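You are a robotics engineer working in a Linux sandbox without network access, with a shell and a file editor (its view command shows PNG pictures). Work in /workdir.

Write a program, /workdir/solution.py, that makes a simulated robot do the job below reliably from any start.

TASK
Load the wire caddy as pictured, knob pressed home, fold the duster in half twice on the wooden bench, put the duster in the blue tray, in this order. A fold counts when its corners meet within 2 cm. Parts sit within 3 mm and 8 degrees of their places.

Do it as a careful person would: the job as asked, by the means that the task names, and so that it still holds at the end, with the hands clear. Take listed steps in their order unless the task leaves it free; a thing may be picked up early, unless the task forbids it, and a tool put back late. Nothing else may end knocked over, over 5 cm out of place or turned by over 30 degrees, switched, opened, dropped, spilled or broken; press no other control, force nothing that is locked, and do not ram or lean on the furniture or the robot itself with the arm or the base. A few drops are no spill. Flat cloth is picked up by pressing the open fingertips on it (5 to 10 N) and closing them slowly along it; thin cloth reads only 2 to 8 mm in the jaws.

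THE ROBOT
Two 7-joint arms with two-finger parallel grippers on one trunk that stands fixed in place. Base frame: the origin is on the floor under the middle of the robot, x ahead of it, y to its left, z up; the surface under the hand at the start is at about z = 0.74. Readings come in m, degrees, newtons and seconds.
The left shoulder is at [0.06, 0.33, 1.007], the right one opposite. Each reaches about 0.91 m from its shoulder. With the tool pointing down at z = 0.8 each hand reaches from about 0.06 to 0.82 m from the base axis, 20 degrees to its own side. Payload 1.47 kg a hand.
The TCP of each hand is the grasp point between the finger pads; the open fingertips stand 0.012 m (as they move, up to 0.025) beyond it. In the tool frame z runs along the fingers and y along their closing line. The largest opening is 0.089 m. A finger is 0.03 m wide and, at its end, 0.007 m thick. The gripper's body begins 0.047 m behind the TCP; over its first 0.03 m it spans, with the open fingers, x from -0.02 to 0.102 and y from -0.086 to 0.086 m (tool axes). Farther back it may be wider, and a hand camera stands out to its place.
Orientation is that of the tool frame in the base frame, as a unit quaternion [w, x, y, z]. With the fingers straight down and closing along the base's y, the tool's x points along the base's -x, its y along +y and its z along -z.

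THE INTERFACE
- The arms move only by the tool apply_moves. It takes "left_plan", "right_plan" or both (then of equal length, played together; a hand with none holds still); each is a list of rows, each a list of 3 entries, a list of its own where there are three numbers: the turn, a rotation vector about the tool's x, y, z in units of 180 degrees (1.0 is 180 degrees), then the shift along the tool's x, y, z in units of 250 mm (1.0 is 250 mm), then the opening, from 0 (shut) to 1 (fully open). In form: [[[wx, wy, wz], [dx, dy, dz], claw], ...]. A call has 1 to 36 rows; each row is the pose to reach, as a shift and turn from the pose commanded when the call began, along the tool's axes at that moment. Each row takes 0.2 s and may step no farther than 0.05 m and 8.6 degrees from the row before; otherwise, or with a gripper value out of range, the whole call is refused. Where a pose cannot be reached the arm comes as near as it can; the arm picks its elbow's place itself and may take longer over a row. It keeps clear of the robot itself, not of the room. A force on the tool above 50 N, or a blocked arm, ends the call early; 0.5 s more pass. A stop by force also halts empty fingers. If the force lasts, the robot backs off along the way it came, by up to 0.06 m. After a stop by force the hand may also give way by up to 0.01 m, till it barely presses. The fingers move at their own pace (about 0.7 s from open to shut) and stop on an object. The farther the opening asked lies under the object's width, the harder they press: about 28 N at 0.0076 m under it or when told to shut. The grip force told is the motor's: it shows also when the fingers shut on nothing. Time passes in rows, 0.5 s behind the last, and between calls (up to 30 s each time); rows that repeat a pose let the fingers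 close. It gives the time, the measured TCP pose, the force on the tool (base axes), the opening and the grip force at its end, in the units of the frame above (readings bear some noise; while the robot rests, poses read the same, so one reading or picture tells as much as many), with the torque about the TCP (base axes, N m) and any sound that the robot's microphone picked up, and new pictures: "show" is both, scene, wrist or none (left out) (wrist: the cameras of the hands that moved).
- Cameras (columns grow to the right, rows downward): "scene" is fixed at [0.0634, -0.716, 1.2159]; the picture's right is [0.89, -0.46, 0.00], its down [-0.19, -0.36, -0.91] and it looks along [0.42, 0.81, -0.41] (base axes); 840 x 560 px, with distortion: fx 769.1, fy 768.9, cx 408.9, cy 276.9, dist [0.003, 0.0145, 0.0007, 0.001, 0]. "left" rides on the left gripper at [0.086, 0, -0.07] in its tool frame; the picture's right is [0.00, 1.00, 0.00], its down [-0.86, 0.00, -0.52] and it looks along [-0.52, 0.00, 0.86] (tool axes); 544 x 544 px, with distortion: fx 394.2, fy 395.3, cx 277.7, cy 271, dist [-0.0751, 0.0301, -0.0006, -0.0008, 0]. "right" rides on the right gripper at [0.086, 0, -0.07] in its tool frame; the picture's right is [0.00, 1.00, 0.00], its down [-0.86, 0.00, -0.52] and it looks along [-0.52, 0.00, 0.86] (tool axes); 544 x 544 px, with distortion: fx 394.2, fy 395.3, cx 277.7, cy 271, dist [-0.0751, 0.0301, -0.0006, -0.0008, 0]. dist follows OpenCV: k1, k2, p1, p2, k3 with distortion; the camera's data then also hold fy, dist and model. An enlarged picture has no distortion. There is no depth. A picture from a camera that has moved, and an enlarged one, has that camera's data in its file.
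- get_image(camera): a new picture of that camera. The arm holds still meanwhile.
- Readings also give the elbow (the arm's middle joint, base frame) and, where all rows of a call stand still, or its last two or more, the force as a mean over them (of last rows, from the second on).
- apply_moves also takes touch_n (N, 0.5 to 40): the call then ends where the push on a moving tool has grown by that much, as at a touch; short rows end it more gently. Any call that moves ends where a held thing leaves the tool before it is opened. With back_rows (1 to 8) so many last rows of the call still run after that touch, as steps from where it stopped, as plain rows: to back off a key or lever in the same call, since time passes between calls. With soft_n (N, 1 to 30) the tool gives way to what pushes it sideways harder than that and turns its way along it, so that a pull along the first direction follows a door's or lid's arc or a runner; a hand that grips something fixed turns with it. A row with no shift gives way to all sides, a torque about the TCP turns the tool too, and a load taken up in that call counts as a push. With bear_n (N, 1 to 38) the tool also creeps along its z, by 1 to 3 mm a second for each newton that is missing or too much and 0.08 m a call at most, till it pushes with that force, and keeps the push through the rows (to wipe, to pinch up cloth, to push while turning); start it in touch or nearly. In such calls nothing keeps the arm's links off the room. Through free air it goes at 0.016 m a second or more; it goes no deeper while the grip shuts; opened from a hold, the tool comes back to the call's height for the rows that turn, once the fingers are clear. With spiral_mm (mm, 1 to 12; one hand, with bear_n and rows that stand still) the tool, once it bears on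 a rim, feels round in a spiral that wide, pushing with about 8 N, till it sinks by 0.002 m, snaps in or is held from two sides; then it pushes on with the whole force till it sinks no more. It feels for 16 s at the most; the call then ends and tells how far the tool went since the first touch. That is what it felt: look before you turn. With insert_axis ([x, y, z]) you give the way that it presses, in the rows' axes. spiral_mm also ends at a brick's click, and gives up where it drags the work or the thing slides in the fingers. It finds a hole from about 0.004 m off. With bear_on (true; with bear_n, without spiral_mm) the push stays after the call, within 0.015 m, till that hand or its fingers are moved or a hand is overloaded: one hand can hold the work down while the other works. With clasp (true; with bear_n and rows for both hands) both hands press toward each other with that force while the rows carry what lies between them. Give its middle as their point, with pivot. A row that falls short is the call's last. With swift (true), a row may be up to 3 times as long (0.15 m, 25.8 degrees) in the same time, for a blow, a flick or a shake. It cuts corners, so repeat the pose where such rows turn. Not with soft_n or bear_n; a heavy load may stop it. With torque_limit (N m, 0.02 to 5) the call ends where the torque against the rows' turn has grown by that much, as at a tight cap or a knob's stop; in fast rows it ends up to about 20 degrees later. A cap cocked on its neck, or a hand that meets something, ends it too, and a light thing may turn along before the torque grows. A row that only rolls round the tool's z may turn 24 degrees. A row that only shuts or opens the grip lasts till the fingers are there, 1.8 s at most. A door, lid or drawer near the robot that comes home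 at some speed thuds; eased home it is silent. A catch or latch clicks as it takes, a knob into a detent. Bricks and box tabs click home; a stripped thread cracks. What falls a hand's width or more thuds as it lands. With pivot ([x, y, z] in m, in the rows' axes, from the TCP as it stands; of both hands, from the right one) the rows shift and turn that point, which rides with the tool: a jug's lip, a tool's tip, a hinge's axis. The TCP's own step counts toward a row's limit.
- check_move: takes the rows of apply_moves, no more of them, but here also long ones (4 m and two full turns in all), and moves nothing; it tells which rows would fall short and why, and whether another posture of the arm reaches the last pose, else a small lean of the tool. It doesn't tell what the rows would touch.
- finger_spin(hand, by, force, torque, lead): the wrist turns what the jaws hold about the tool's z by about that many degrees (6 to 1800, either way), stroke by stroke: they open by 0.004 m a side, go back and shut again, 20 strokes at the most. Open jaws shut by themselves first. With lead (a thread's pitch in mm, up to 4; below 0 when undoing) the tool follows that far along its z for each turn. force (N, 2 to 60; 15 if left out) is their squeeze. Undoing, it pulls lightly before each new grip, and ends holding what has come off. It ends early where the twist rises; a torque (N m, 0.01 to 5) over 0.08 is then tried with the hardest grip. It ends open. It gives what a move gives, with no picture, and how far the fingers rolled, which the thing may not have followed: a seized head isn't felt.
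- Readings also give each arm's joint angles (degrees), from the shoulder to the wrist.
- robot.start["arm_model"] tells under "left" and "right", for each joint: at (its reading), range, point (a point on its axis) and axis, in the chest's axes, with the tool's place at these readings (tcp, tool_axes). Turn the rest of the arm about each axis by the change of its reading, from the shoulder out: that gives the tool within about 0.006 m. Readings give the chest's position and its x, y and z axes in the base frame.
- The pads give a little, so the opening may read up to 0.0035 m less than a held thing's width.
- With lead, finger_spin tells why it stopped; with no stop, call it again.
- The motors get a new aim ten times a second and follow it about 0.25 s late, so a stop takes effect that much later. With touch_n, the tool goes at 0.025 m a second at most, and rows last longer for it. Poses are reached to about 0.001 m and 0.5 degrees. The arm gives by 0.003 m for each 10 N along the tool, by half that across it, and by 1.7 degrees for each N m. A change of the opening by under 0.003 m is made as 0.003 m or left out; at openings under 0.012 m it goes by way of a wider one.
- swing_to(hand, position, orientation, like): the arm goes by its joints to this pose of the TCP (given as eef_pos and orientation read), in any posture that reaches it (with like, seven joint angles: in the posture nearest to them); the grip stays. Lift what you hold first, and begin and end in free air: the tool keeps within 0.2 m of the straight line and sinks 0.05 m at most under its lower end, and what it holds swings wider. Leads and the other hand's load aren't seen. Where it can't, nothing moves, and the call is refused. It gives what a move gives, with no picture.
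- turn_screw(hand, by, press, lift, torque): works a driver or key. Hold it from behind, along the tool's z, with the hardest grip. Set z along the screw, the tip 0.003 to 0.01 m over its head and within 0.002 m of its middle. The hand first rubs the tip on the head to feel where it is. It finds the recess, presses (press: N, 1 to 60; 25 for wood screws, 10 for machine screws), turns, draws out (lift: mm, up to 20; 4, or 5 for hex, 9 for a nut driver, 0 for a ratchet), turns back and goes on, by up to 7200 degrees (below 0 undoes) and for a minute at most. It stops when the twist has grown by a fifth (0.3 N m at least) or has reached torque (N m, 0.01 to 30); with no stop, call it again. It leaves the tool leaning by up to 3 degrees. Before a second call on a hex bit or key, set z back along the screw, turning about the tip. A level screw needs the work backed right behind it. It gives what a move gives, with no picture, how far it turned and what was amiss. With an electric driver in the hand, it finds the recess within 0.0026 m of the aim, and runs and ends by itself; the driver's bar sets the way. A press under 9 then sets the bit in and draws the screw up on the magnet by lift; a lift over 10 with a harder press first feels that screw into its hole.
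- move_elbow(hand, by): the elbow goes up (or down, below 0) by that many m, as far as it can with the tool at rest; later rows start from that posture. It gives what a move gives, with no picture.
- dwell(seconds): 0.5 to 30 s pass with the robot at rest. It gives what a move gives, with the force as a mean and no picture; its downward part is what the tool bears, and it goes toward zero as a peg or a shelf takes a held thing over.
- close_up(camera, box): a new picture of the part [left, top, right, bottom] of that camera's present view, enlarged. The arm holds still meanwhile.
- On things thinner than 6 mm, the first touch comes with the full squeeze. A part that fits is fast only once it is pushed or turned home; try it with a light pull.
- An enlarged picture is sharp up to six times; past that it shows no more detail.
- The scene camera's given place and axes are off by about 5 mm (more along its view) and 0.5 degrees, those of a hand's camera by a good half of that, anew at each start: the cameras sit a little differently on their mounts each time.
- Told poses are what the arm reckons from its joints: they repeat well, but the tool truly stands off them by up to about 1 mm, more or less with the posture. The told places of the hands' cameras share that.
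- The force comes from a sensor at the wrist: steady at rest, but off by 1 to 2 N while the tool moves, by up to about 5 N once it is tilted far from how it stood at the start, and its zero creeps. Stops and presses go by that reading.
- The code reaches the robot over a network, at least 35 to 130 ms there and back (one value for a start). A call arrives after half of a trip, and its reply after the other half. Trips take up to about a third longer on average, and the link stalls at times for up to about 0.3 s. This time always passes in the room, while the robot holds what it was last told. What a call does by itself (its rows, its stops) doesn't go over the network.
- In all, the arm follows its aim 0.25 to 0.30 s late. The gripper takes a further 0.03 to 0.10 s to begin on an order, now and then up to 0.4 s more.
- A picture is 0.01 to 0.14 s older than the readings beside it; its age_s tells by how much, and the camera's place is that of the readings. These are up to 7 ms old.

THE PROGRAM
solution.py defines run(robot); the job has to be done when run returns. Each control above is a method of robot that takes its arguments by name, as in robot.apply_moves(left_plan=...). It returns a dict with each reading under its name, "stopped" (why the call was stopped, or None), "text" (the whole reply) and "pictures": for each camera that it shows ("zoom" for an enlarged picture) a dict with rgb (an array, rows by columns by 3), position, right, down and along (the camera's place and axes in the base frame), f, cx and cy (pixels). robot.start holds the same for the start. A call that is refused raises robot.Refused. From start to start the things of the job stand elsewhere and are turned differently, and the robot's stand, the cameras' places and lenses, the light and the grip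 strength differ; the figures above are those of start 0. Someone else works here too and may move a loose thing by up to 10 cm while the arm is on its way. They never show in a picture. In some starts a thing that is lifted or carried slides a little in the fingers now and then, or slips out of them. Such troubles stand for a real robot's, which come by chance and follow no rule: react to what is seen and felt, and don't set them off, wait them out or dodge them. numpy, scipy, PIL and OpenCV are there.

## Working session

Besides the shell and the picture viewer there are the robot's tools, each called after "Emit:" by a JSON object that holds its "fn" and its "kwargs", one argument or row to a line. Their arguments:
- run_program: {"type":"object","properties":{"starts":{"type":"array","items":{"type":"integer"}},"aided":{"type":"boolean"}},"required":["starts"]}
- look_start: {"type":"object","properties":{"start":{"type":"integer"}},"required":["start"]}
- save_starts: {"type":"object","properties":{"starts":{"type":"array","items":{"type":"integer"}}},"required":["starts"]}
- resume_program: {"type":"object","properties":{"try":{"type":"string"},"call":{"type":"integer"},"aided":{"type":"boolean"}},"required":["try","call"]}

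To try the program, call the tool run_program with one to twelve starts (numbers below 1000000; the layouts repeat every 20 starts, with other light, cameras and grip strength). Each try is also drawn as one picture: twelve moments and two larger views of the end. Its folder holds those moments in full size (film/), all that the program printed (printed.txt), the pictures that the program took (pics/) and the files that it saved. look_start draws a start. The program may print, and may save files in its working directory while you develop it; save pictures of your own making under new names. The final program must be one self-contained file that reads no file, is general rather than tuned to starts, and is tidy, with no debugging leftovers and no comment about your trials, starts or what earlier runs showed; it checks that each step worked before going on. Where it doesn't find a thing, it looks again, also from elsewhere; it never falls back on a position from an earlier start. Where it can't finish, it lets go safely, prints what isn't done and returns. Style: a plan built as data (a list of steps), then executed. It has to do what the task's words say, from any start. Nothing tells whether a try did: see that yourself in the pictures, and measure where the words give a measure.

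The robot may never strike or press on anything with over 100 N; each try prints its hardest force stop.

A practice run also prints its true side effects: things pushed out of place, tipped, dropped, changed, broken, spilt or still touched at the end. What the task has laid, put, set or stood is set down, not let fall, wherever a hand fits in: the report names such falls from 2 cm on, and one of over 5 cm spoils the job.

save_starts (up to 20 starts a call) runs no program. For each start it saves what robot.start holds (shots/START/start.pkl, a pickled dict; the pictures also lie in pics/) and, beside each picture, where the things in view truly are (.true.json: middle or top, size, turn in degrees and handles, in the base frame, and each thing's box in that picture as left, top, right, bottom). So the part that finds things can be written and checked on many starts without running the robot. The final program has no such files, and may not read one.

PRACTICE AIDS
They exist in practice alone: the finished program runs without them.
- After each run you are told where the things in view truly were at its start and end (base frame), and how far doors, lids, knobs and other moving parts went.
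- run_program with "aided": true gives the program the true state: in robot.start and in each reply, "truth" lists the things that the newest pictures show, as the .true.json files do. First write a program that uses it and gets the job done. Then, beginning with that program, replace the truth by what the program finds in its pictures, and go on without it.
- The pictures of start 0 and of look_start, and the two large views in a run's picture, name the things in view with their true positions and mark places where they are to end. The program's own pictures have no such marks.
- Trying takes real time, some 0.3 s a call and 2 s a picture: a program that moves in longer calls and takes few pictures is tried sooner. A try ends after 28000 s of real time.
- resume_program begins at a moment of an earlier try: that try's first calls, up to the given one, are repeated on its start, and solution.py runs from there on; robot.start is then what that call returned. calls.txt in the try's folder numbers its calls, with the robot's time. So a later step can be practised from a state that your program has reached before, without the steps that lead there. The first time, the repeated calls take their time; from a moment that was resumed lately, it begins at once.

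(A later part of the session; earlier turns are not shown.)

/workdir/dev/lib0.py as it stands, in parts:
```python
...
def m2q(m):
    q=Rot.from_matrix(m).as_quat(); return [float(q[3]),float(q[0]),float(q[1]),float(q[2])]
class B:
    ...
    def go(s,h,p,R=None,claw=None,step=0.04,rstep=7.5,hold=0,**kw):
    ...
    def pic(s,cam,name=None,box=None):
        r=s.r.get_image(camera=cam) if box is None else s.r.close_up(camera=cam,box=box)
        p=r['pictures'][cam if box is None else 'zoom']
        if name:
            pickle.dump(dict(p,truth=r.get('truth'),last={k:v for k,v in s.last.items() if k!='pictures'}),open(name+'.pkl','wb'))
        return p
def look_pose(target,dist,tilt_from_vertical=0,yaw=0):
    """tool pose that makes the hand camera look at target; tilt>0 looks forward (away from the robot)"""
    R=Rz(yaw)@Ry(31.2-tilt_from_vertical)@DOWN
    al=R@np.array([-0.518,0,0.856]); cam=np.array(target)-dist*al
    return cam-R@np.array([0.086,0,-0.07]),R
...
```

View /workdir/tmp/a.png

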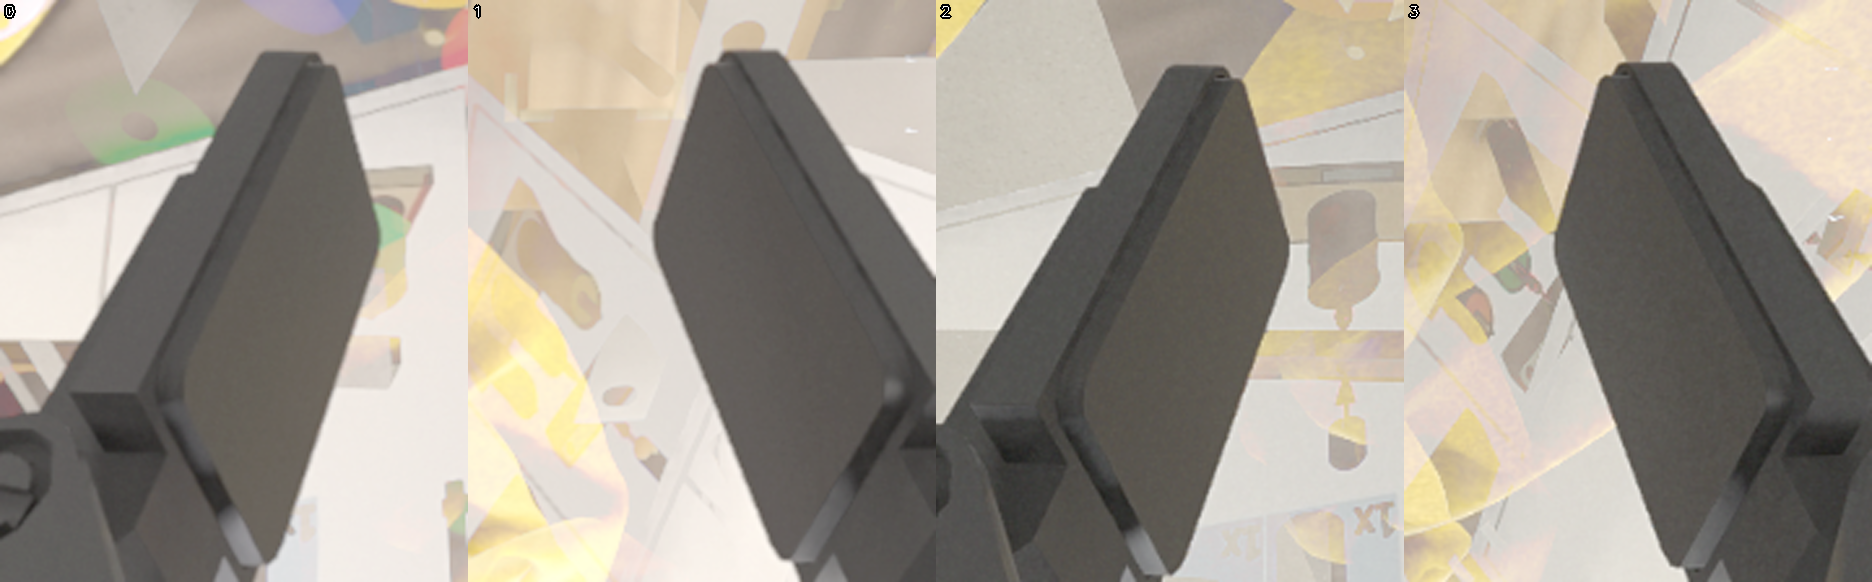

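View /workdir/tmp/b.png

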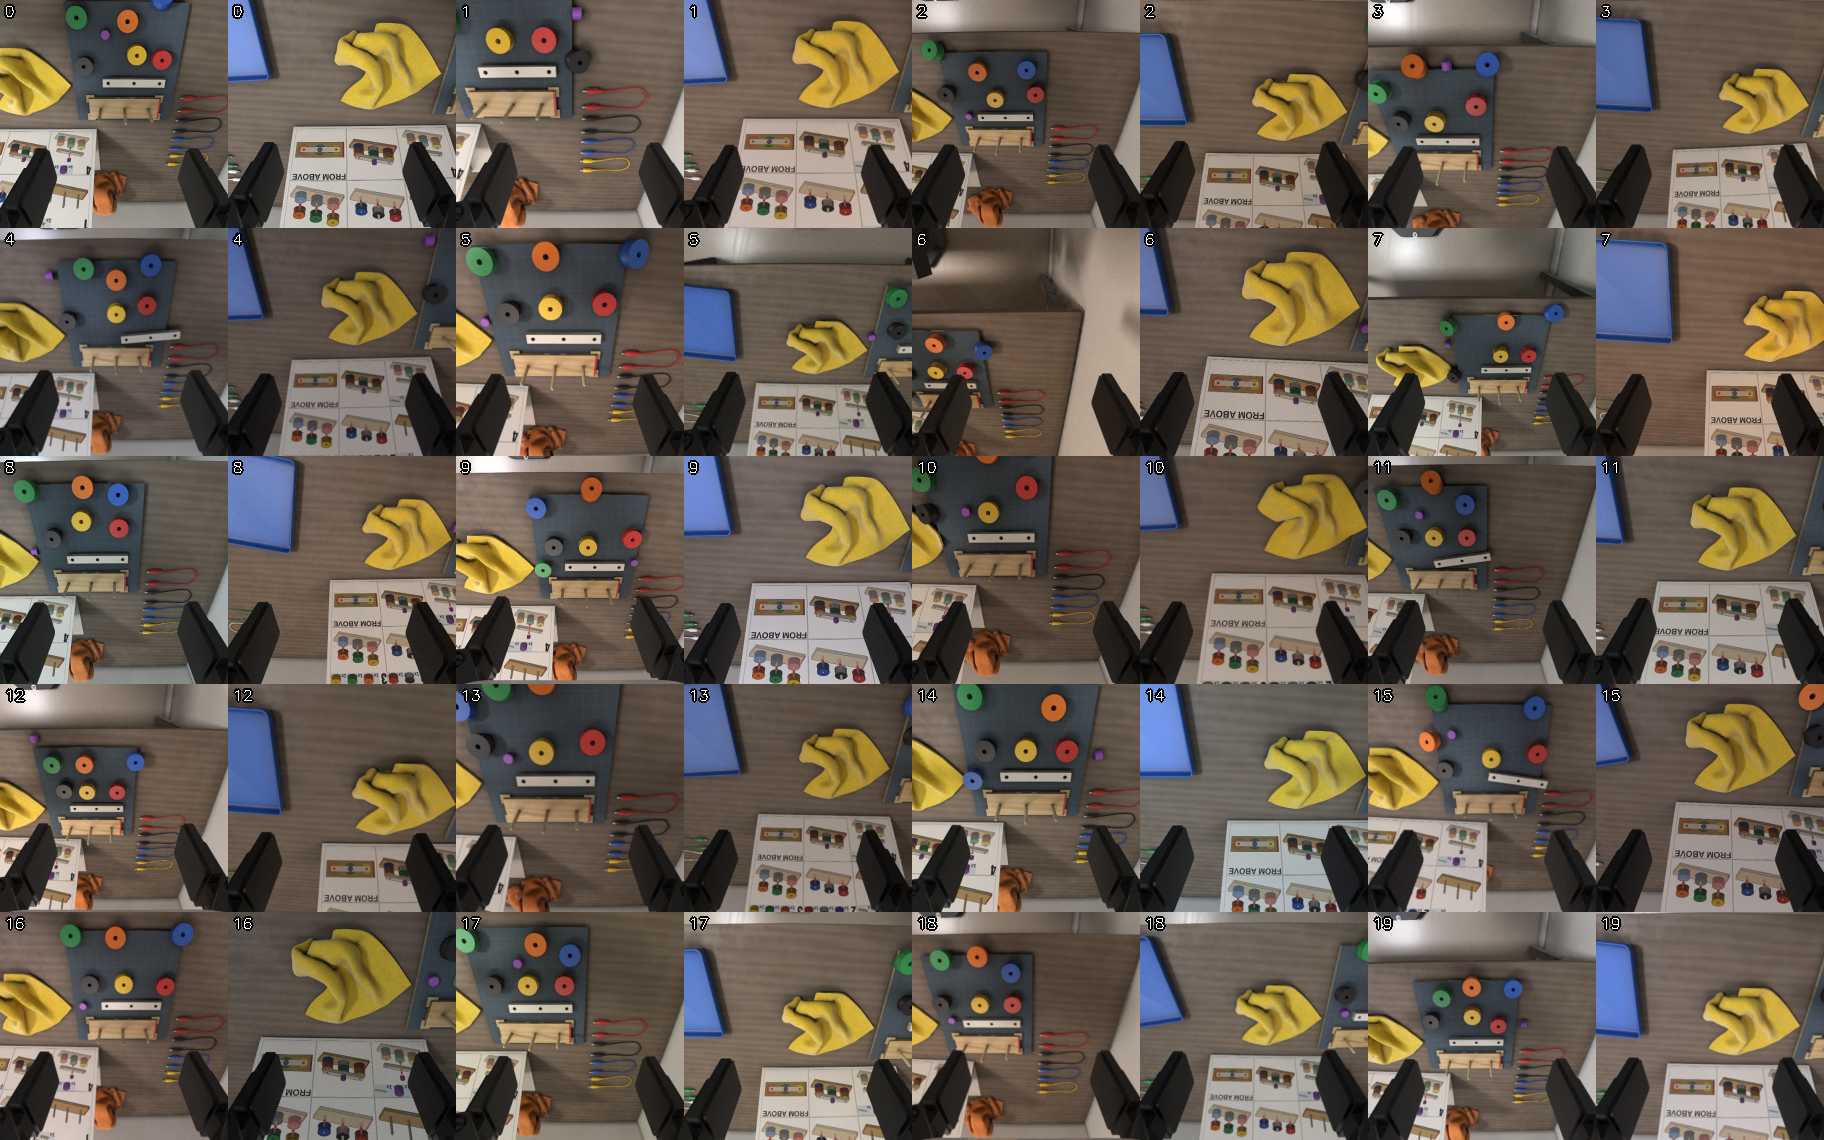

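```bash
cd /workdir; cat > dev/v0.py <<'E'
import numpy as np, cv2, pickle, json
from scipy.spatial.transform import Rotation
from scipy.optimize import least_squares
from scipy import ndimage
def q2m(q): return Rotation.from_quat([q[1],q[2],q[3],q[0]]).as_matrix()
def proj(pic,Pc):
    k1,k2,p1,p2,k3=pic['dist']; x=Pc[...,0]/Pc[...,2]; y=Pc[...,1]/Pc[...,2]; r=x*x+y*y
    g=1+r*(k1+r*(k2+r*k3))
    return np.stack([pic['f']*(x*g+2*p1*x*y+p2*(r+2*x*x))+pic['cx'],pic['fy']*(y*g+p1*(r+2*y*y)+2*p2*x*y)+pic['cy']],-1)
E
cd dev; python3 - <<'E'
from v0 import *
A=[];T=[]
for s in range(20):
    S=pickle.load(open(f'../shots/{s}/start.pkl','rb'))
    row=''
    for h in('left','right'):
        p=S['pictures'][h]; R=q2m(S[h+'_orientation'])
        T.append(R.T@(p['position']-S[h+'_eef_pos'])); A.append(np.array([p['right'],p['down'],p['along']])@R)
        im=p['rgb'].astype(float)+1
        lc=np.stack([np.log(im[...,0]/im[...,2]),np.log(im[...,1]/np.sqrt(im[...,0]*im[...,2]))],-1)[:330].reshape(-1,2); v=im.mean(2)[:330].ravel()
        c=np.array([0.27,0])
        for k in range(8):
            m=(np.abs(lc-c)<[0.15,0.08]).all(1)&(v>40)&(v<150); c=np.median(lc[m],0)
        f=im[470:520,70:90] .reshape(-1,3).mean(0)
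        row+=f' {h} bench {c.round(2)} v{np.median(v[m]):.0f} n{m.mean():.2f} finger {f.round()} {np.log(f[0]/f[2]):.2f}'
    print(s,row,p['cx'],p['cy'],p['dist'])
T=np.array(T);A=np.array(A)
print(T.mean(0),T.std(0));print(A.mean(0),A.std(0))
E
```

```text
0  left bench [0.23 0.01] v89 n0.44 finger [39. 38. 37.] 0.06 right bench [0.22 0.  ] v104 n0.62 finger [37. 36. 34.] 0.09 277.7 271.0 [-0.0751  0.0301 -0.0006 -0.0008  0.    ]
1  left bench [ 0.27 -0.  ] v98 n0.51 finger [34. 32. 30.] 0.11 right bench [ 0.34 -0.02] v95 n0.58 finger [28. 24. 22.] 0.23 277.7 271.0 [-0.0751  0.0301 -0.0006 -0.0008  0.    ]
2  left bench [0.34 0.  ] v75 n0.51 finger [33. 31. 28.] 0.18 right bench [0.36 0.  ] v89 n0.70 finger [33. 29. 25.] 0.27 277.7 271.0 [-0.0751  0.0301 -0.0006 -0.0008  0.    ]
3  left bench [0.27 0.01] v84 n0.54 finger [39. 37. 35.] 0.11 right bench [ 0.33 -0.  ] v86 n0.68 finger [31. 28. 25.] 0.23 277.7 271.0 [-0.0751  0.0301 -0.0006 -0.0008  0.    ]
4  left bench [ 0.18 -0.02] v77 n0.49 finger [28. 27. 28.] 0.00 right bench [ 0.24 -0.02] v74 n0.61 finger [25. 23. 22.] 0.12 277.7 271.0 [-0.0751  0.0301 -0.0006 -0.0008  0.    ]
5  left bench [ 0.34 -0.01] v83 n0.40 finger [40. 36. 34.] 0.18 right bench [0.25 0.01] v90 n0.63 finger [24. 23. 22.] 0.12 277.7 271.0 [-0.0751  0.0301 -0.0006 -0.0008  0.    ]
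6  left bench [0.41 0.  ] v74 n0.56 finger [33. 29. 25.] 0.29 right bench [ 0.31 -0.01] v85 n0.63 finger [31. 28. 25.] 0.22 277.7 271.0 [-0.0751  0.0301 -0.0006 -0.0008  0.    ]
7  left bench [0.22 0.02] v84 n0.61 finger [36. 35. 33.] 0.09 right bench [ 0.44 -0.01] v93 n0.61 finger [37. 31. 26.] 0.36 277.7 271.0 [-0.0751  0.0301 -0.0006 -0.0008  0.    ]
8  left bench [0.16 0.02] v87 n0.54 finger [38. 40. 39.] -0.04 right bench [ 0.33 -0.01] v93 n0.60 finger [39. 35. 32.] 0.19 277.7 271.0 [-0.0751  0.0301 -0.0006 -0.0008  0.    ]
9  left bench [ 0.29 -0.01] v99 n0.48 finger [32. 30. 28.] 0.15 right bench [ 0.18 -0.03] v98 n0.61 finger [35. 33. 33.] 0.07 277.7 271.0 [-0.0751  0.0301 -0.0006 -0.0008  0.    ]
10  left bench [ 0.38 -0.  ] v72 n0.47 finger [29. 26. 23.] 0.23 right bench [ 0.33 -0.01] v80 n0.57 finger [32. 28. 25.] 0.24 277.7 271.0 [-0.0751  0.0301 -0.0006 -0.0008  0.    ]
11  left bench [ 0.29 -0.  ] v67 n0.52 finger [30. 28. 27.] 0.11 right bench [ 0.24 -0.  ] v85 n0.62 finger [24. 23. 21.] 0.11 277.7 271.0 [-0.0751  0.0301 -0.0006 -0.0008  0.    ]
12  left bench [ 0.31 -0.  ] v90 n0.55 finger [42. 39. 36.] 0.15 right bench [ 0.3 -0. ] v81 n0.67 finger [33. 30. 27.] 0.19 277.7 271.0 [-0.0751  0.0301 -0.0006 -0.0008  0.    ]
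13  left bench [ 0.32 -0.01] v71 n0.36 finger [53. 49. 46.] 0.13 right bench [ 0.3  -0.01] v78 n0.63 finger [30. 27. 25.] 0.18 277.7 271.0 [-0.0751  0.0301 -0.0006 -0.0008  0.    ]
14  left bench [0.27 0.01] v89 n0.39 finger [31. 29. 27.] 0.11 right bench [0.11 0.01] v99 n0.66 finger [35. 36. 36.] -0.04 277.7 271.0 [-0.0751  0.0301 -0.0006 -0.0008  0.    ]
15  left bench [ 0.26 -0.02] v76 n0.47 finger [37. 35. 34.] 0.09 right bench [ 0.25 -0.03] v81 n0.59 finger [29. 26. 25.] 0.14 277.7 271.0 [-0.0751  0.0301 -0.0006 -0.0008  0.    ]
16  left bench [ 0.31 -0.02] v80 n0.50 finger [32. 29. 28.] 0.14 right bench [0.19 0.  ] v76 n0.58 finger [23. 22. 21.] 0.08 277.7 271.0 [-0.0751  0.0301 -0.0006 -0.0008  0.    ]
17  left bench [0.35 0.03] v77 n0.54 finger [27. 26. 23.] 0.17 right bench [0.28 0.01] v101 n0.66 finger [39. 37. 34.] 0.16 277.7 271.0 [-0.0751  0.0301 -0.0006 -0.0008  0.    ]
18  left bench [ 0.37 -0.  ] v72 n0.51 finger [32. 29. 26.] 0.20 right bench [0.21 0.  ] v99 n0.64 finger [35. 34. 33.] 0.07 277.7 271.0 [-0.0751  0.0301 -0.0006 -0.0008  0.    ]
19  left bench [ 0.23 -0.  ] v91 n0.55 finger [40. 38. 37.] 0.07 right bench [ 0.21 -0.02] v100 n0.69 finger [40. 38. 37.] 0.09 277.7 271.0 [-0.0751  0.0301 -0.0006 -0.0008  0.    ]
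[ 8.64163626e-02  9.44572483e-05 -7.04236407e-02] [0.00076407 0.00077837 0.00027438]
[[-7.26108008e-06  1.00000213e+00  1.47920013e-04]
 [-8.55939750e-01  5.13326077e-05 -5.17063828e-01]
 [-5.17066460e-01 -1.33184416e-04  8.55938683e-01]] [[8.24699356e-04 3.64438015e-06 1.09918452e-03]
 [4.57772502e-04 9.20461012e-04 7.64775276e-04]
 [7.63617686e-04 1.00719467e-03 4.57138281e-04]]
```

```bash
cd /workdir/dev; python3 - <<'E'
from v0 import *
np.set_printoptions(suppress=True,precision=2,linewidth=150)
M=np.array([[0,1,0],[-0.85594,0,-0.51707],[-0.51707,0,0.85594]])
for s in (1,6,7):
  S=pickle.load(open(f'../shots/{s}/start.pkl','rb'))
  L=[dict(S['pictures']['left'],last=S)]+[pickle.load(open(f'../runs/005_start{s}/{n}.pkl','rb')) for n in ('survey','cad90','cad20','part0','part1','part2')]
  for p in L:
    R=q2m(p['last']['left_orientation']); A=np.array([p['right'],p['down'],p['along']]); R2=A.T@M
    print(s,1000*R.T@(p['position']-p['last']['left_eef_pos']),np.degrees(Rotation.from_matrix(R.T@R2).as_rotvec()),p['age_s'])
E
```

```text
1 [ 86.94   0.31 -70.63] [-0.04  0.14 -0.04] 0.136
1 [ 86.86  -0.68 -70.17] [ 0.25  0.06 -0.09] 0.127
1 [ 86.4   -0.84 -70.48] [ 0.14  0.01 -0.09] 0.119
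1 [ 87.13  -0.28 -70.63] [-0.01  0.13 -0.12] 0.126
1 [ 86.6   -0.75 -70.65] [ 0.12 -0.04 -0.17] 0.116
1 [ 86.61  -1.11 -70.57] [ 0.15  0.04 -0.06] 0.135
1 [ 86.8   -1.09 -70.39] [ 0.12 -0.08 -0.19] 0.13
6 [ 85.9  -0.6 -70.5] [ 0.08 -0.07 -0.05] 0.137
6 [ 85.82   0.75 -70.63] [ 0.02 -0.   -0.02] 0.141
6 [ 85.7    0.7  -70.69] [-0.01 -0.09 -0.03] 0.141
6 [ 85.74  -0.55 -70.76] [ 0.07 -0.07 -0.09] 0.134
6 [ 85.5    0.5  -70.49] [ 0.01 -0.03  0.01] 0.134
6 [ 86.1    0.6  -70.33] [-0.04 -0.12 -0.01] 0.139
6 [ 85.7    0.4  -70.58] [-0.07  0.01 -0.09] 0.137
7 [ 85.8    0.52 -70.4 ] [-0.05 -0.06  0.05] 0.103
7 [ 86.79   0.2  -70.16] [-0.11  0.04  0.04] 0.127
7 [ 86.6    0.24 -69.95] [-0.03  0.03  0.1 ] 0.097
7 [ 86.09   0.18 -70.3 ] [-0.06 -0.01 -0.  ] 0.096
7 [ 86.8    0.45 -70.35] [-0.    0.03 -0.06] 0.099
7 [ 87.2    0.4  -69.88] [-0.   -0.1   0.01] 0.107
7 [ 86.6    0.6  -70.65] [-0.06  0.09  0.02] 0.097
```

```bash
cd /workdir/dev; cat > fingers_fit.py <<'E'
from v0 import *
import sys
np.set_printoptions(suppress=True,precision=2,linewidth=150)
M=np.array([[0,1,0],[-0.85594,0,-0.51707],[-0.51707,0,0.85594]]); EYE=np.array([0.0864,0,-0.0704])
pics=[]
for s in range(20):
    S=pickle.load(open(f'../shots/{s}/start.pkl','rb'))
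    pics+=[S['pictures']['left'],S['pictures']['right']]
G=[cv2.GaussianBlur(np.log(p['rgb'].max(2).astype(np.float32)+20),(0,0),0.6) for p in pics]
G=[cv2.GaussianBlur(p['rgb'].max(2).astype(np.float32),(0,0),0.6) for p in pics]
W=0.0444
# shape: ztip_pad, xfar, ztip_body, xnear, yo1, yo2
def segs(g):
    zp,xf,zb,xn,y1,y2,zback=g/1000
    return [((0.011,W,zp),(-0.010,W,zp)),((xf,W,0.007),(xf,W,-0.028)),((xn,W+0.0025,zb),(xn,W+0.0055,zb)),((xn,W+y1,0.0105),(xn,W+y1,0.0005)),((xn,W+y2,-0.006),(xn,W+y2,-0.019))]
NP=[12,16,4,8,10]
def pts(g):
    P=[];T=[]
    for sg in (1,-1):
        for (a,b),n in zip(segs(g),NP):
            a=np.array(a)*[1,sg,1];b=np.array(b)*[1,sg,1]
            for t in np.linspace(0,1,n): P.append(a+(b-a)*t);T.append((b-a)/np.linalg.norm(b-a))
    return np.array(P),np.array(T)
def px(pic,P,c):
    return proj(pic,((P-EYE-c[:3]/1000)@M.T)@Rotation.from_rotvec(np.radians(c[3:])).as_matrix().T)
g=np.array([12.,-14,12.2,15,7,8,0]); C=np.zeros((40,6))
def normals(pic,P,T,c):
    u=px(pic,P,c); t=px(pic,P+T*1e-4,c)-u; t/=np.linalg.norm(t,axis=1)[:,None]; n=t[:,::-1]*[1,-1]
    mid=px(pic,np.array([[0,np.sign(y)*(W+0.003),-0.008] for y in P[:,1]]),c)
    n*=np.sign(((u-mid)*n).sum(1))[:,None]
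    return u,n
def samp(im,q): return ndimage.map_coordinates(im,[q[...,1],q[...,0]],order=1,mode='nearest')
P,T=pts(g)
for i,pic in enumerate(pics):
    best=None
    for dz in range(-9,10,2):
        c=np.r_[M[2]*dz,0,0,0]; u,n=normals(pic,P,T,c)
        sh=np.stack(np.meshgrid(np.arange(-40,41,2),np.arange(-40,41,2)),-1).reshape(-1,1,2)
        L=np.log(G[i]+10)
        sc=np.clip(samp(L,u+3*n+sh)-samp(L,u-3*n+sh),-0.5,0.7).mean(1); k=sc.argmax()
        if best is None or sc[k]>best[0]: best=(sc[k],dz,sh[k,0])
    C[i,:3]=M[2]*best[1]-(M[0]*best[2][0]+M[1]*best[2][1])*110/394
for reach in (6,4,3,2):
    P,T=pts(g); obs=[]
    for i,pic in enumerate(pics):
        u,n=normals(pic,P,T,C[i]); st=np.arange(-reach,reach+.01,.25)
        q=u[:,None]+n[:,None]*st[None,:,None]
        d=samp(G[i],q+n[:,None]*0.75)-samp(G[i],q-n[:,None]*0.75); k=d.argmax(1)
        w=np.maximum(d-0.6*d.max(1)[:,None],0)*(np.abs(st[None]-st[k][:,None])<1.6); e=(w*st).sum(1)/(w.sum(1)+1e-9)
        obs.append((u+n*e[:,None],n,(d.max(1)>6)*1.0))
    def res(x):
        g=x[:7];c=x[7:].reshape(40,6);P,_=pts(g)
        r=[((px(pics[i],P,c[i])-obs[i][0])*obs[i][1]).sum(1)*obs[i][2]/0.3 for i in range(40)]
        return np.r_[np.concatenate(r),(c/[3,3,3,.3,.3,.3]).ravel(),(g-[12.,-14,12.2,15,7,8,0])/2]
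    from scipy.sparse import lil_matrix
    n=len(P);J=lil_matrix((40*n+247,247));J[:,:7]=1
    for i in range(40): J[i*n:(i+1)*n,7+6*i:13+6*i]=1;J[40*n+6*i:40*n+6*i+6,7+6*i:13+6*i]=1
    r=least_squares(res,np.r_[g,C.ravel()],jac_sparsity=J,loss='soft_l1',max_nfev=25)
    g=r.x[:7];C=r.x[7:].reshape(40,6);print(g,np.median(np.abs(r.fun[:40*n]))*0.3,C.mean(0),C.std(0))
print((np.median(r.fun[:40*n].reshape(40,n),0)*0.3)); print(C[:16])
pickle.dump((g,C),open('fing.pkl','wb'))
E
time python3 fingers_fit.py
```

```text
[ 12.4  -14.42  14.58  13.09   9.08  10.04   0.  ] 0.15644207509878497 [-0.51 -0.36  2.16 -0.18 -0.05 -0.01] [1.43 1.25 2.81 0.35 0.27 0.18]
[ 11.37 -14.21  12.93  13.81   8.73   9.69   0.  ] 0.15869208179806593 [-0.31 -0.39  1.14 -0.19 -0.07 -0.  ] [1.41 1.14 2.81 0.37 0.3  0.18]
[ 10.99 -14.09  12.91  13.61   8.95   9.92   0.  ] 0.15529242826604145 [-0.15 -0.39  0.8  -0.16 -0.07 -0.  ] [1.41 1.17 2.78 0.36 0.29 0.17]
[ 10.65 -14.03  12.56  13.67   8.95   9.92   0.  ] 0.15129022729792774 [-0.07 -0.37  0.49 -0.14 -0.06 -0.01] [1.41 1.16 2.75 0.34 0.3  0.17]
[-0.01  0.01  0.01  0.02 -0.   -0.02 -0.04  0.    0.04 -0.01 -0.    0.02 -0.02 -0.03 -0.02 -0.    0.02 -0.01 -0.04  0.02 -0.04 -0.03 -0.07 -0.02
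 -0.01 -0.07  0.    0.    0.78 -0.16 -0.08 -0.1  -0.06 -0.06 -0.06 -0.05 -0.05 -0.11 -0.08 -0.07  0.14  0.12  0.08  0.06  0.03  0.01 -0.01 -0.09
 -0.08 -0.03 -0.01 -0.04 -0.03  0.02  0.02  0.02  0.01  0.03  0.04  0.03  0.05  0.02  0.09  0.05  0.04 -0.01  0.   -0.04 -0.03 -0.04 -0.05 -0.02
 -0.07 -0.11 -0.11 -0.13  0.17  0.    0.84 -0.13 -0.11 -0.14  0.03  0.02  0.01  0.08  0.1   0.13  0.14  0.11  0.06  0.01  0.01 -0.   -0.01 -0.
 -0.03 -0.11 -0.07 -0.06]
[[ 1.67 -1.    1.85 -0.46 -0.17  0.01]
 [ 0.61  0.41 -1.99 -0.08 -0.28  0.05]
 [-1.42 -3.32  0.17 -0.37  0.26 -0.1 ]
 [ 2.2  -0.12 -3.27 -0.83  0.48 -0.11]
 [-0.98  0.7   2.81  0.11 -0.4   0.09]
 [-0.85  0.47 -0.72  0.03 -0.24  0.26]
 [ 0.18 -0.57  2.97  0.02 -0.28  0.01]
 [-0.6   0.02  1.24 -0.31 -0.06  0.03]
 [-0.99 -1.61  0.15 -0.05  0.21 -0.07]
 [-0.81  0.76  2.88 -0.1  -0.2  -0.07]
 [ 0.91 -0.03  1.81 -0.05 -0.21  0.15]
 [ 0.38 -2.18 -0.35 -0.24  0.61 -0.14]
 [ 1.8  -1.58  0.16 -0.24  0.18 -0.42]
 [-1.44  0.87  2.88  0.1   0.14  0.07]
 [ 0.32 -0.86 -0.43 -0.6  -0.31 -0.16]
 [ 1.44  0.7   0.01 -0.36 -0.15 -0.11]]
real	0m33.442s
user	0m32.636s
sys	0m0.466s
```

```bash
cd /workdir; cat dev/lib0.py > solution.py; cat >> solution.py <<'E'
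def run(robot):
    b=B(robot); t0=time.time()
    T=robot.start['truth']
    get=lambda n:[t for t in T if t['name']==n]
    bo=np.array(get('wire caddy board')[0]['centre']); cad=bo+[0.105,0,0.05]
    p,R=look_pose(bo+[-0.04,0,0],0.42,8,-90)
    b.last=robot.swing_to(hand='left',position=[float(x) for x in p],orientation=m2q(R),like=[0,-20,0,118,0,82,90])
    print(b.last['time_s'],b.last['left_joint angles'],b.last['left_elbow'],b.last['left_eef_pos'])
    aim=[p,R]
    b.pose=lambda h:(aim[0],aim[1])
    def shot(name):
        r=robot.get_image(camera='left'); pickle.dump(dict(r['pictures']['left'],truth=r['truth'],aim=list(aim),last={k:v for k,v in b.last.items() if k!='pictures'}),open(name+'.pkl','wb'))
    shot('v0')
    tg=bo+[0.05,0,0.03]
    for k,(d,tl,yaw) in enumerate([(0.24,31.2,-20),(0.26,10,-60),(0.23,31.2,-90),(0.25,50,-90),(0.23,31.2,-135),(0.24,31.2,-180),(0.26,10,-180),(0.24,31.2,-235),(0.23,31.2,-270),(0.28,45,-300)]):
        p,R=look_pose(tg,d,tl,yaw)
        b.go('left',p,R,hold=2); aim[:]=[p,R]; print(b.last['left_joint angles'],b.last['left_elbow'],[k for k in b.last if 'reach' in k])
        shot('v%d'%(k+1))
    print('real',time.time()-t0)
E
```

```text
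(no output)
```

Emit:
{"fn": "run_program", "kwargs": {
  "starts": [4,5,9,12],
  "aided": true
}}

```text
start 4: the program ran to its end; ended at 27 s after 22 calls; force stops 0; side effects: none; picture: runs/006_start4/film.png
truly, at the start (base frame, m): wire reel middle [0.436, 0.418, 0.763], turned -5.0 degrees; wire reel middle [0.477, 0.221, 0.763], turned -101.0 degrees; wire reel middle [0.347, 0.419, 0.763], turned 162.0 degrees; wire reel middle [0.458, 0.345, 0.763], turned -90.0 degrees; wire reel middle [0.354, 0.275, 0.763], turned 32.0 degrees; wire reel middle [0.378, 0.345, 0.763], turned -90.0 degrees; top bar middle [0.528, 0.438, 0.758], turned 96.0 degrees; knob middle [0.37, 0.19, 0.75], turned -174.0 degrees; duster middle [0.51, 0.051, 0.758], its own corners [[0.45, 0.065, 0.743], [0.492, -0.017, 0.743], [0.603, -0.031, 0.743], [0.531, 0.2, 0.746]], 44% lying open; wooden bench top [0.695, 0.065, 0.74], turned -90.0 degrees; wire caddy board middle [0.49, 0.345, 0.748], turned -90.0 degrees; wire caddy middle [0.595, 0.345, 0.793], turned -90.0 degrees; wire caddy leaflet middle [0.771, 0.066, 0.873], turned -89.0 degrees; red plug middle [0.569, 0.526, 0.746], turned -1.0 degrees; red plug middle [0.611, 0.526, 0.746], turned -179.0 degrees
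truly, at the end (base frame, m): wire reel middle [0.436, 0.418, 0.763], turned -5.0 degrees; wire reel middle [0.477, 0.221, 0.763], turned -101.0 degrees; wire reel middle [0.347, 0.419, 0.763], turned 162.0 degrees; wire reel middle [0.458, 0.345, 0.763], turned -90.0 degrees; wire reel middle [0.354, 0.275, 0.763], turned 32.0 degrees; wire reel middle [0.378, 0.345, 0.763], turned -90.0 degrees; top bar middle [0.528, 0.438, 0.758], turned 96.0 degrees; knob middle [0.37, 0.19, 0.75], turned -174.0 degrees; duster middle [0.51, 0.051, 0.758], its own corners [[0.45, 0.065, 0.743], [0.492, -0.017, 0.743], [0.603, -0.031, 0.743], [0.531, 0.2, 0.746]], 44% lying open; wooden bench top [0.695, 0.065, 0.74], turned -90.0 degrees; wire caddy board middle [0.49, 0.345, 0.748], turned -90.0 degrees; wire caddy middle [0.595, 0.345, 0.793], turned -90.0 degrees; red plug middle [0.569, 0.526, 0.746], turned -1.0 degrees; red plug middle [0.611, 0.526, 0.746], turned -179.0 degrees; wire caddy leaflet middle [0.771, 0.066, 0.873], turned -89.0 degrees; black plug middle [0.644, 0.526, 0.746], turned -1.0 degrees
2.1 [-12.4, -16.7, 19.5, 119.2, -17.8, 80.1, 99.9] [0.0279, 0.305, 1.302] [0.4504, 0.3518, 1.066]
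go left [0.504  0.3581 0.9134] -> [0.45       0.35186738 1.06593506] F [-0.3, -0.1, 0.1] w 0.0889 None t 5.3
[-19.9, -1.2, 16.2, 127.5, 0.2, 53.5, 156.4] [0.106, 0.3309, 1.3009] []
go left [0.5449 0.3365 0.9378] -> [0.50399098 0.35810621 0.91344   ] F [0.3, 0.2, 0.2] w 0.0889 None t 7.9
[-11.4, 15.1, 20.6, 103.2, -22.0, 77.8, 136.9] [0.185, 0.336, 1.277] []
go left [0.54   0.3781 0.9049] -> [0.54489196 0.33652688 0.9378392 ] F [0.1, 0.0, -0.1] w 0.0889 None t 10.1
[-24.6, 6.7, 19.4, 120.0, -2.8, 53.8, 86.4] [0.1429, 0.349, 1.2921] []
go left [0.54   0.4326 0.9003] -> [0.54    0.37814 0.90488] F [0.2, -0.2, 0.0] w 0.0889 None t 12.0
[-34.4, 13.0, 16.0, 113.0, 16.3, 61.6, 62.6] [0.1632, 0.383, 1.2811] []
go left [0.5634 0.3684 0.9049] -> [0.54       0.4325855  0.90029894] F [0.0, -0.1, -0.1] w 0.0889 None t 14.6
[-24.6, 11.0, 21.3, 114.9, -4.8, 54.9, 44.1] [0.162, 0.356, 1.285] []
go left [0.5783 0.345  0.9134] -> [0.56343352 0.36843352 0.90488   ] F [-0.3, -0.1, 0.0] w 0.0889 None t 17.3
[-29.0, 13.7, 29.4, 110.9, -8.0, 57.1, 4.1] [0.1721, 0.3629, 1.2809] []
go left [0.5302 0.345  0.9378] -> [0.57832 0.345   0.91344] F [0.0, 0.3, -0.2] w 0.0889 None t 19.1
[-30.1, -11.5, 28.2, 140.6, 12.4, 28.8, -11.2] [0.061, 0.3021, 1.3028] []
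go left [0.562  0.3136 0.9134] -> [0.53021608 0.345      0.9378392 ] F [-0.1, 0.1, 0.0] w 0.0889 None t 21.9
[-25.0, 10.6, 28.3, 114.4, -5.9, 56.4, -48.9] [0.161, 0.3491, 1.2859] []
go left [0.54   0.3119 0.9049] -> [0.56197945 0.31361009 0.91344   ] F [0.0, -0.2, -0.2] w 0.0889 None t 24.2
[-27.7, 7.0, 30.7, 120.4, -4.5, 53.8, -84.5] [0.144, 0.3441, 1.292] []
go left [0.4911 0.2603 0.9287] -> [0.54    0.31186 0.90488] F [0.1, 0.0, -0.2] w 0.0889 None t 26.4
[-21.5, -7.6, 35.5, 132.0, -11.5, 50.8, -99.1] [0.075, 0.3029, 1.3029] []
real 55.1060791015625

start 5: the program ran to its end; ended at 28 s after 22 calls; force stops 0; side effects: none; picture: runs/006_start5/film.png
truly, at the start (base frame, m): wire reel middle [0.489, 0.395, 0.763], turned -171.0 degrees; wire reel middle [0.508, 0.211, 0.763], turned -90.0 degrees; wire reel middle [0.404, 0.44, 0.76], turned -73.0 degrees; wire reel middle [0.498, 0.294, 0.763], turned 123.0 degrees; wire reel middle [0.415, 0.181, 0.763], turned -24.0 degrees; wire reel middle [0.409, 0.292, 0.763], turned -76.0 degrees; top bar middle [0.569, 0.317, 0.758], turned -90.0 degrees; knob middle [0.534, 0.151, 0.748], turned -110.0 degrees; duster middle [0.56, 0.001, 0.758], its own corners [[0.5, 0.015, 0.743], [0.542, -0.067, 0.743], [0.654, -0.081, 0.743], [0.581, 0.15, 0.746]], 44% lying open; wooden bench top [0.745, 0.015, 0.74], turned -90.0 degrees; blue tray top [0.494, -0.341, 0.744], turned -97.0 degrees; wire caddy board middle [0.54, 0.295, 0.748], turned -90.0 degrees; wire caddy middle [0.645, 0.295, 0.793], turned -90.0 degrees; red plug middle [0.619, 0.476, 0.746], turned -1.0 degrees; red plug middle [0.661, 0.476, 0.746], turned -179.0 degrees; black plug middle [0.694, 0.476, 0.746], turned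 -1.0 degrees
truly, at the end (base frame, m): wire reel middle [0.489, 0.395, 0.763], turned -171.0 degrees; wire reel middle [0.508, 0.211, 0.763], turned -90.0 degrees; wire reel middle [0.404, 0.44, 0.76], turned -73.0 degrees; wire reel middle [0.498, 0.294, 0.763], turned 123.0 degrees; wire reel middle [0.415, 0.181, 0.763], turned -24.0 degrees; wire reel middle [0.409, 0.292, 0.763], turned -76.0 degrees; top bar middle [0.569, 0.317, 0.758], turned -90.0 degrees; knob middle [0.534, 0.151, 0.748], turned -110.0 degrees; duster middle [0.56, 0.001, 0.758], its own corners [[0.5, 0.015, 0.743], [0.542, -0.067, 0.743], [0.654, -0.081, 0.743], [0.581, 0.15, 0.746]], 44% lying open; wooden bench top [0.745, 0.015, 0.74], turned -90.0 degrees; blue tray top [0.494, -0.341, 0.744], turned -97.0 degrees; wire caddy board middle [0.54, 0.295, 0.748], turned -90.0 degrees; wire caddy middle [0.645, 0.295, 0.793], turned -90.0 degrees; red plug middle [0.619, 0.476, 0.746], turned -1.0 degrees; red plug middle [0.661, 0.476, 0.746], turned -179.0 degrees; black plug middle [0.694, 0.476, 0.746], turned -1.0 degrees
5.8 [-3.7, -4.3, 18.5, 106.9, -21.3, 83.9, 108.2] [0.0888, 0.3151, 1.3028] [0.5007, 0.302, 1.0663]
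go left [0.554  0.3081 0.9134] -> [0.5        0.30186738 1.06593506] F [-0.3, -0.1, 0.0] w 0.0887 None t 8.8
[-8.6, 8.2, 11.6, 116.3, -2.1, 56.0, 164.2] [0.1528, 0.333, 1.2901] []
go left [0.5949 0.2865 0.9378] -> [0.55399098 0.30810621 0.91344   ] F [0.1, -0.9, -0.2] w 0.0887 None t 11.3
[0.1, 25.9, 14.4, 87.4, -21.3, 83.2, 139.2] [0.234, 0.3169, 1.2481] []
go left [0.59   0.3281 0.9049] -> [0.59489196 0.28652688 0.9378392 ] F [-0.1, -0.1, -0.1] w 0.0887 None t 13.3
[-16.6, 15.6, 18.4, 108.6, -6.1, 56.8, 94.5] [0.1863, 0.35, 1.276] []
go left [0.59   0.3826 0.9003] -> [0.59    0.32814 0.90488] F [-0.2, 0.1, 0.3] w 0.0887 None t 15.0
[-29.4, 19.5, 18.7, 105.2, 14.3, 60.9, 70.9] [0.194, 0.386, 1.267] []
go left [0.6134 0.3184 0.9049] -> [0.59       0.3825855  0.90029894] F [-0.1, 0.0, 0.0] w 0.0887 None t 17.4
[-18.3, 20.4, 22.1, 102.7, -8.9, 58.4, 52.2] [0.207, 0.358, 1.2651] []
go left [0.6283 0.295  0.9134] -> [0.61343352 0.31843352 0.90488   ] F [-0.2, 0.0, 0.0] w 0.0887 None t 19.9
[-22.4, 24.3, 30.7, 97.6, -13.8, 61.7, 12.7] [0.2201, 0.3669, 1.255] []
go left [0.5802 0.295  0.9378] -> [0.62832 0.295   0.91344] F [0.1, 0.4, -0.4] w 0.0887 None t 21.5
[-29.3, -0.9, 33.3, 130.5, -1.6, 29.2, 5.4] [0.109, 0.324, 1.3008] []
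go left [0.612  0.2636 0.9134] -> [0.58021608 0.295      0.9378392 ] F [-0.2, -0.1, -0.1] w 0.0887 None t 24.2
[-23.7, 22.6, 35.3, 101.0, -14.6, 61.0, -38.3] [0.2118, 0.364, 1.2609] []
go left [0.59   0.2619 0.9049] -> [0.61197945 0.26361009 0.91344   ] F [0.2, 0.1, -0.1] w 0.0887 None t 26.2
[-31.3, 20.7, 43.1, 107.2, -16.5, 58.5, -71.3] [0.1982, 0.3722, 1.2679] []
go left [0.5411 0.2103 0.9287] -> [0.59    0.26186 0.90488] F [-0.1, 0.3, -0.5] w 0.0887 None t 28.3
[-28.1, 8.1, 49.1, 118.0, -23.9, 56.8, -86.1] [0.145, 0.33, 1.2917] []
real 62.26832866668701

start 9: the program ran to its end; ended at 28 s after 22 calls; force stops 0; side effects: none; picture: runs/006_start9/film.png
truly, at the start (base frame, m): wire reel middle [0.437, 0.402, 0.763], turned -177.0 degrees; wire reel middle [0.458, 0.211, 0.763], turned -90.0 degrees; wire reel middle [0.366, 0.177, 0.763], turned 5.0 degrees; wire reel middle [0.458, 0.295, 0.763], turned -90.0 degrees; wire reel middle [0.523, 0.179, 0.763], turned 102.0 degrees; wire reel middle [0.33, 0.297, 0.76], turned 25.0 degrees; top bar middle [0.519, 0.317, 0.758], turned -90.0 degrees; knob middle [0.505, 0.422, 0.759], turned 176.0 degrees; duster middle [0.51, 0.001, 0.758], its own corners [[0.45, 0.015, 0.743], [0.492, -0.067, 0.743], [0.604, -0.081, 0.743], [0.531, 0.15, 0.746]], 44% lying open; wooden bench top [0.695, 0.015, 0.74], turned -90.0 degrees; blue tray top [0.436, -0.347, 0.744], turned -90.0 degrees; wire caddy leaflet middle [0.773, -0.009, 0.873], turned -90.0 degrees; wire caddy board middle [0.49, 0.295, 0.748], turned -90.0 degrees; wire caddy middle [0.595, 0.295, 0.793], turned -90.0 degrees; blue tray middle [0.436, -0.347, 0.752], turned -90.0 degrees; red plug middle [0.569, 0.476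, 0.746], turned -1.0 degrees
truly, at the end (base frame, m): wire reel middle [0.437, 0.402, 0.763], turned -177.0 degrees; wire reel middle [0.458, 0.211, 0.763], turned -90.0 degrees; wire reel middle [0.366, 0.177, 0.763], turned 5.0 degrees; wire reel middle [0.458, 0.295, 0.763], turned -90.0 degrees; wire reel middle [0.523, 0.179, 0.763], turned 102.0 degrees; wire reel middle [0.33, 0.297, 0.76], turned 25.0 degrees; top bar middle [0.519, 0.317, 0.758], turned -90.0 degrees; knob middle [0.505, 0.422, 0.759], turned 176.0 degrees; duster middle [0.51, 0.001, 0.758], its own corners [[0.45, 0.015, 0.743], [0.492, -0.067, 0.743], [0.604, -0.081, 0.743], [0.531, 0.15, 0.746]], 44% lying open; wooden bench top [0.695, 0.015, 0.74], turned -90.0 degrees; blue tray top [0.436, -0.347, 0.744], turned -90.0 degrees; wire caddy board middle [0.49, 0.295, 0.748], turned -90.0 degrees; wire caddy middle [0.595, 0.295, 0.793], turned -90.0 degrees; red plug middle [0.569, 0.476, 0.746], turned -1.0 degrees; wire caddy leaflet middle [0.773, -0.009, 0.873], turned -90.0 degrees; red plug middle [0.611, 0.476, 0.746], turned -179.0 degrees
5.6 [0.3, -13.9, 14.9, 116.5, -18.8, 83.6, 107.7] [0.039, 0.317, 1.3042] [0.4501, 0.3027, 1.0659]
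go left [0.504  0.3081 0.9134] -> [0.45       0.30186738 1.06593506] F [-0.1, -0.1, 0.0] w 0.0887 None t 8.7
[-7.5, -1.2, 10.2, 127.4, 0.3, 53.8, 162.4] [0.1069, 0.327, 1.301] []
go left [0.5449 0.2865 0.9378] -> [0.50399098 0.30810621 0.91344   ] F [0.1, -0.4, -0.1] w 0.0887 None t 11.2
[-0.5, 16.0, 14.5, 101.4, -19.4, 78.8, 140.5] [0.19, 0.318, 1.275] []
go left [0.54   0.3281 0.9049] -> [0.54489196 0.28652688 0.9378392 ] F [0.1, -0.1, 0.1] w 0.0887 None t 13.3
[-12.9, 6.2, 13.5, 120.4, -1.9, 53.7, 91.5] [0.143, 0.336, 1.293] []
go left [0.54   0.3826 0.9003] -> [0.54    0.32814 0.90488] F [0.0, -0.2, -0.2] w 0.0887 None t 14.9
[-22.8, 10.0, 9.5, 116.7, 19.6, 59.2, 65.7] [0.157, 0.362, 1.2859] []
go left [0.5634 0.3184 0.9049] -> [0.54       0.3825855  0.90029894] F [-0.1, -0.3, 0.1] w 0.0887 None t 17.4
[-13.1, 10.4, 15.1, 115.3, -3.3, 54.6, 48.8] [0.163, 0.3398, 1.286] []
go left [0.5783 0.295  0.9134] -> [0.56343352 0.31843352 0.90488   ] F [0.1, -0.1, 0.0] w 0.0887 None t 19.9
[-14.3, 13.0, 19.5, 110.6, -5.1, 57.2, 7.3] [0.1753, 0.3411, 1.2809] []
go left [0.5302 0.295  0.9378] -> [0.57832 0.295   0.91344] F [0.1, -0.4, -0.1] w 0.0887 None t 21.6
[-14.7, -10.5, 19.3, 140.4, 4.0, 28.5, 1.5] [0.06, 0.3121, 1.304] []
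go left [0.562  0.2636 0.9134] -> [0.53021608 0.295      0.9378392 ] F [-0.1, -0.2, 0.1] w 0.0887 None t 24.3
[-10.2, 10.6, 18.8, 113.5, -4.2, 56.6, -44.6] [0.1641, 0.332, 1.286] []
go left [0.54   0.2619 0.9049] -> [0.56197945 0.26361009 0.91344   ] F [0.1, -0.3, 0.0] w 0.0887 None t 26.3
[-12.7, 7.2, 21.4, 119.5, -3.5, 53.8, -79.4] [0.147, 0.3299, 1.2919] []
go left [0.4911 0.2103 0.9287] -> [0.54    0.26186 0.90488] F [0.1, -0.4, 0.1] w 0.0887 None t 28.4
[-6.2, -3.5, 27.1, 128.3, -15.0, 53.7, -90.2] [0.091, 0.309, 1.3021] []
real 63.0820848941803

start 12: the program ran to its end; ended at 28 s after 22 calls; force stops 0; side effects: none; picture: runs/006_start12/film.png
truly, at the start (base frame, m): wire reel middle [0.508, 0.479, 0.763], turned -90.0 degrees; wire reel middle [0.505, 0.331, 0.763], turned 25.0 degrees; wire reel middle [0.421, 0.525, 0.763], turned -60.0 degrees; wire reel middle [0.508, 0.395, 0.763], turned -90.0 degrees; wire reel middle [0.428, 0.311, 0.763], turned -90.0 degrees; wire reel middle [0.428, 0.395, 0.763], turned -90.0 degrees; top bar middle [0.569, 0.417, 0.758], turned -90.0 degrees; knob middle [0.365, 0.27, 0.75], turned 87.0 degrees; duster middle [0.56, 0.101, 0.758], its own corners [[0.5, 0.115, 0.743], [0.542, 0.033, 0.743], [0.653, 0.019, 0.743], [0.581, 0.25, 0.746]], 44% lying open; wooden bench top [0.745, 0.115, 0.74], turned -90.0 degrees; blue tray top [0.489, -0.25, 0.744], turned -94.0 degrees; blue tray middle [0.489, -0.25, 0.752], turned -94.0 degrees; wire caddy board middle [0.54, 0.395, 0.748], turned -90.0 degrees; wire caddy leaflet middle [0.808, 0.14, 0.873], turned -91.0 degrees; red plug middle [0.619, 0.576, 0.746], turned -1.0 degrees; wire caddy middle [0.645, 0.395, 0.793], turned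 -90.0 degrees
truly, at the end (base frame, m): wire reel middle [0.508, 0.479, 0.763], turned -90.0 degrees; wire reel middle [0.505, 0.331, 0.763], turned 25.0 degrees; wire reel middle [0.421, 0.525, 0.763], turned -60.0 degrees; wire reel middle [0.508, 0.395, 0.763], turned -90.0 degrees; wire reel middle [0.428, 0.311, 0.763], turned -90.0 degrees; wire reel middle [0.428, 0.395, 0.763], turned -90.0 degrees; top bar middle [0.569, 0.417, 0.758], turned -90.0 degrees; knob middle [0.365, 0.27, 0.75], turned 87.0 degrees; duster middle [0.56, 0.101, 0.758], its own corners [[0.5, 0.115, 0.743], [0.542, 0.033, 0.743], [0.653, 0.019, 0.743], [0.581, 0.25, 0.746]], 44% lying open; wooden bench top [0.745, 0.115, 0.74], turned -90.0 degrees; blue tray top [0.489, -0.25, 0.744], turned -94.0 degrees; wire caddy board middle [0.54, 0.395, 0.748], turned -90.0 degrees; wire caddy middle [0.645, 0.395, 0.793], turned -90.0 degrees; wire caddy leaflet middle [0.808, 0.14, 0.873], turned -91.0 degrees; red plug middle [0.619, 0.576, 0.746], turned -1.0 degrees; red plug middle [0.661, 0.576, 0.746], turned -179.0 degrees
2.6 [-13.7, -8.0, 15.1, 111.9, -21.9, 77.2, 96.2] [0.0721, 0.3188, 1.3041] [0.4991, 0.4019, 1.0661]
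go left [0.554  0.4081 0.9134] -> [0.5        0.40186738 1.06593506] F [0.0, 0.1, -0.1] w 0.0888 None t 6.6
[-18.0, 9.0, 9.4, 115.3, -1.7, 55.7, 152.2] [0.1549, 0.352, 1.2878] []
go left [0.5949 0.3865 0.9378] -> [0.55399098 0.40810621 0.91344   ] F [-0.4, 0.2, 0.0] w 0.0888 None t 9.2
[-8.6, 23.5, 12.4, 91.1, -22.6, 79.1, 130.5] [0.224, 0.3431, 1.2551] []
go left [0.59   0.4281 0.9049] -> [0.59489196 0.38652688 0.9378392 ] F [-0.1, 0.0, 0.1] w 0.0888 None t 11.4
[-25.3, 17.1, 16.3, 106.4, -5.5, 57.3, 83.4] [0.188, 0.374, 1.272] []
go left [0.59   0.4826 0.9003] -> [0.59    0.42814 0.90488] F [-0.1, 0.3, 0.0] w 0.0888 None t 13.2
[-36.7, 24.9, 16.8, 96.6, 11.3, 66.4, 63.7] [0.2041, 0.4189, 1.2521] []
go left [0.6134 0.4184 0.9049] -> [0.59       0.4825855  0.90029894] F [-0.2, 0.2, -0.1] w 0.0888 None t 15.8
[-29.6, 21.9, 23.6, 100.9, -9.8, 59.0, 42.6] [0.2041, 0.3881, 1.261] []
go left [0.6283 0.395  0.9134] -> [0.61343352 0.41843352 0.90488   ] F [-0.2, 0.2, 0.0] w 0.0888 None t 18.4
[-31.7, 24.8, 29.8, 96.9, -13.4, 61.9, 2.4] [0.2129, 0.3939, 1.2541] []
go left [0.5802 0.395  0.9378] -> [0.62832 0.395   0.91344] F [-0.1, 0.1, 0.0] w 0.0888 None t 20.2
[-41.4, 0.0, 33.6, 129.7, 6.0, 29.6, -12.6] [0.1118, 0.3369, 1.3002] []
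go left [0.612  0.3636 0.9134] -> [0.58021608 0.395      0.9378392 ] F [-0.1, 0.1, 0.0] w 0.0888 None t 23.0
[-36.3, 22.6, 37.8, 101.9, -15.6, 60.7, -47.8] [0.2011, 0.393, 1.2619] []
go left [0.59   0.3619 0.9049] -> [0.61197945 0.36361009 0.91344   ] F [0.3, 0.1, 0.0] w 0.0888 None t 25.3
[-42.7, 20.0, 43.6, 108.3, -16.2, 57.9, -82.3] [0.1841, 0.395, 1.2691] []
go left [0.5411 0.3103 0.9287] -> [0.59    0.36186 0.90488] F [0.0, 0.1, 0.2] w 0.0888 None t 27.5
[-42.4, 2.0, 50.0, 123.8, -18.4, 51.3, -101.2] [0.12, 0.33, 1.2991] []
real 60.78583908081055
```

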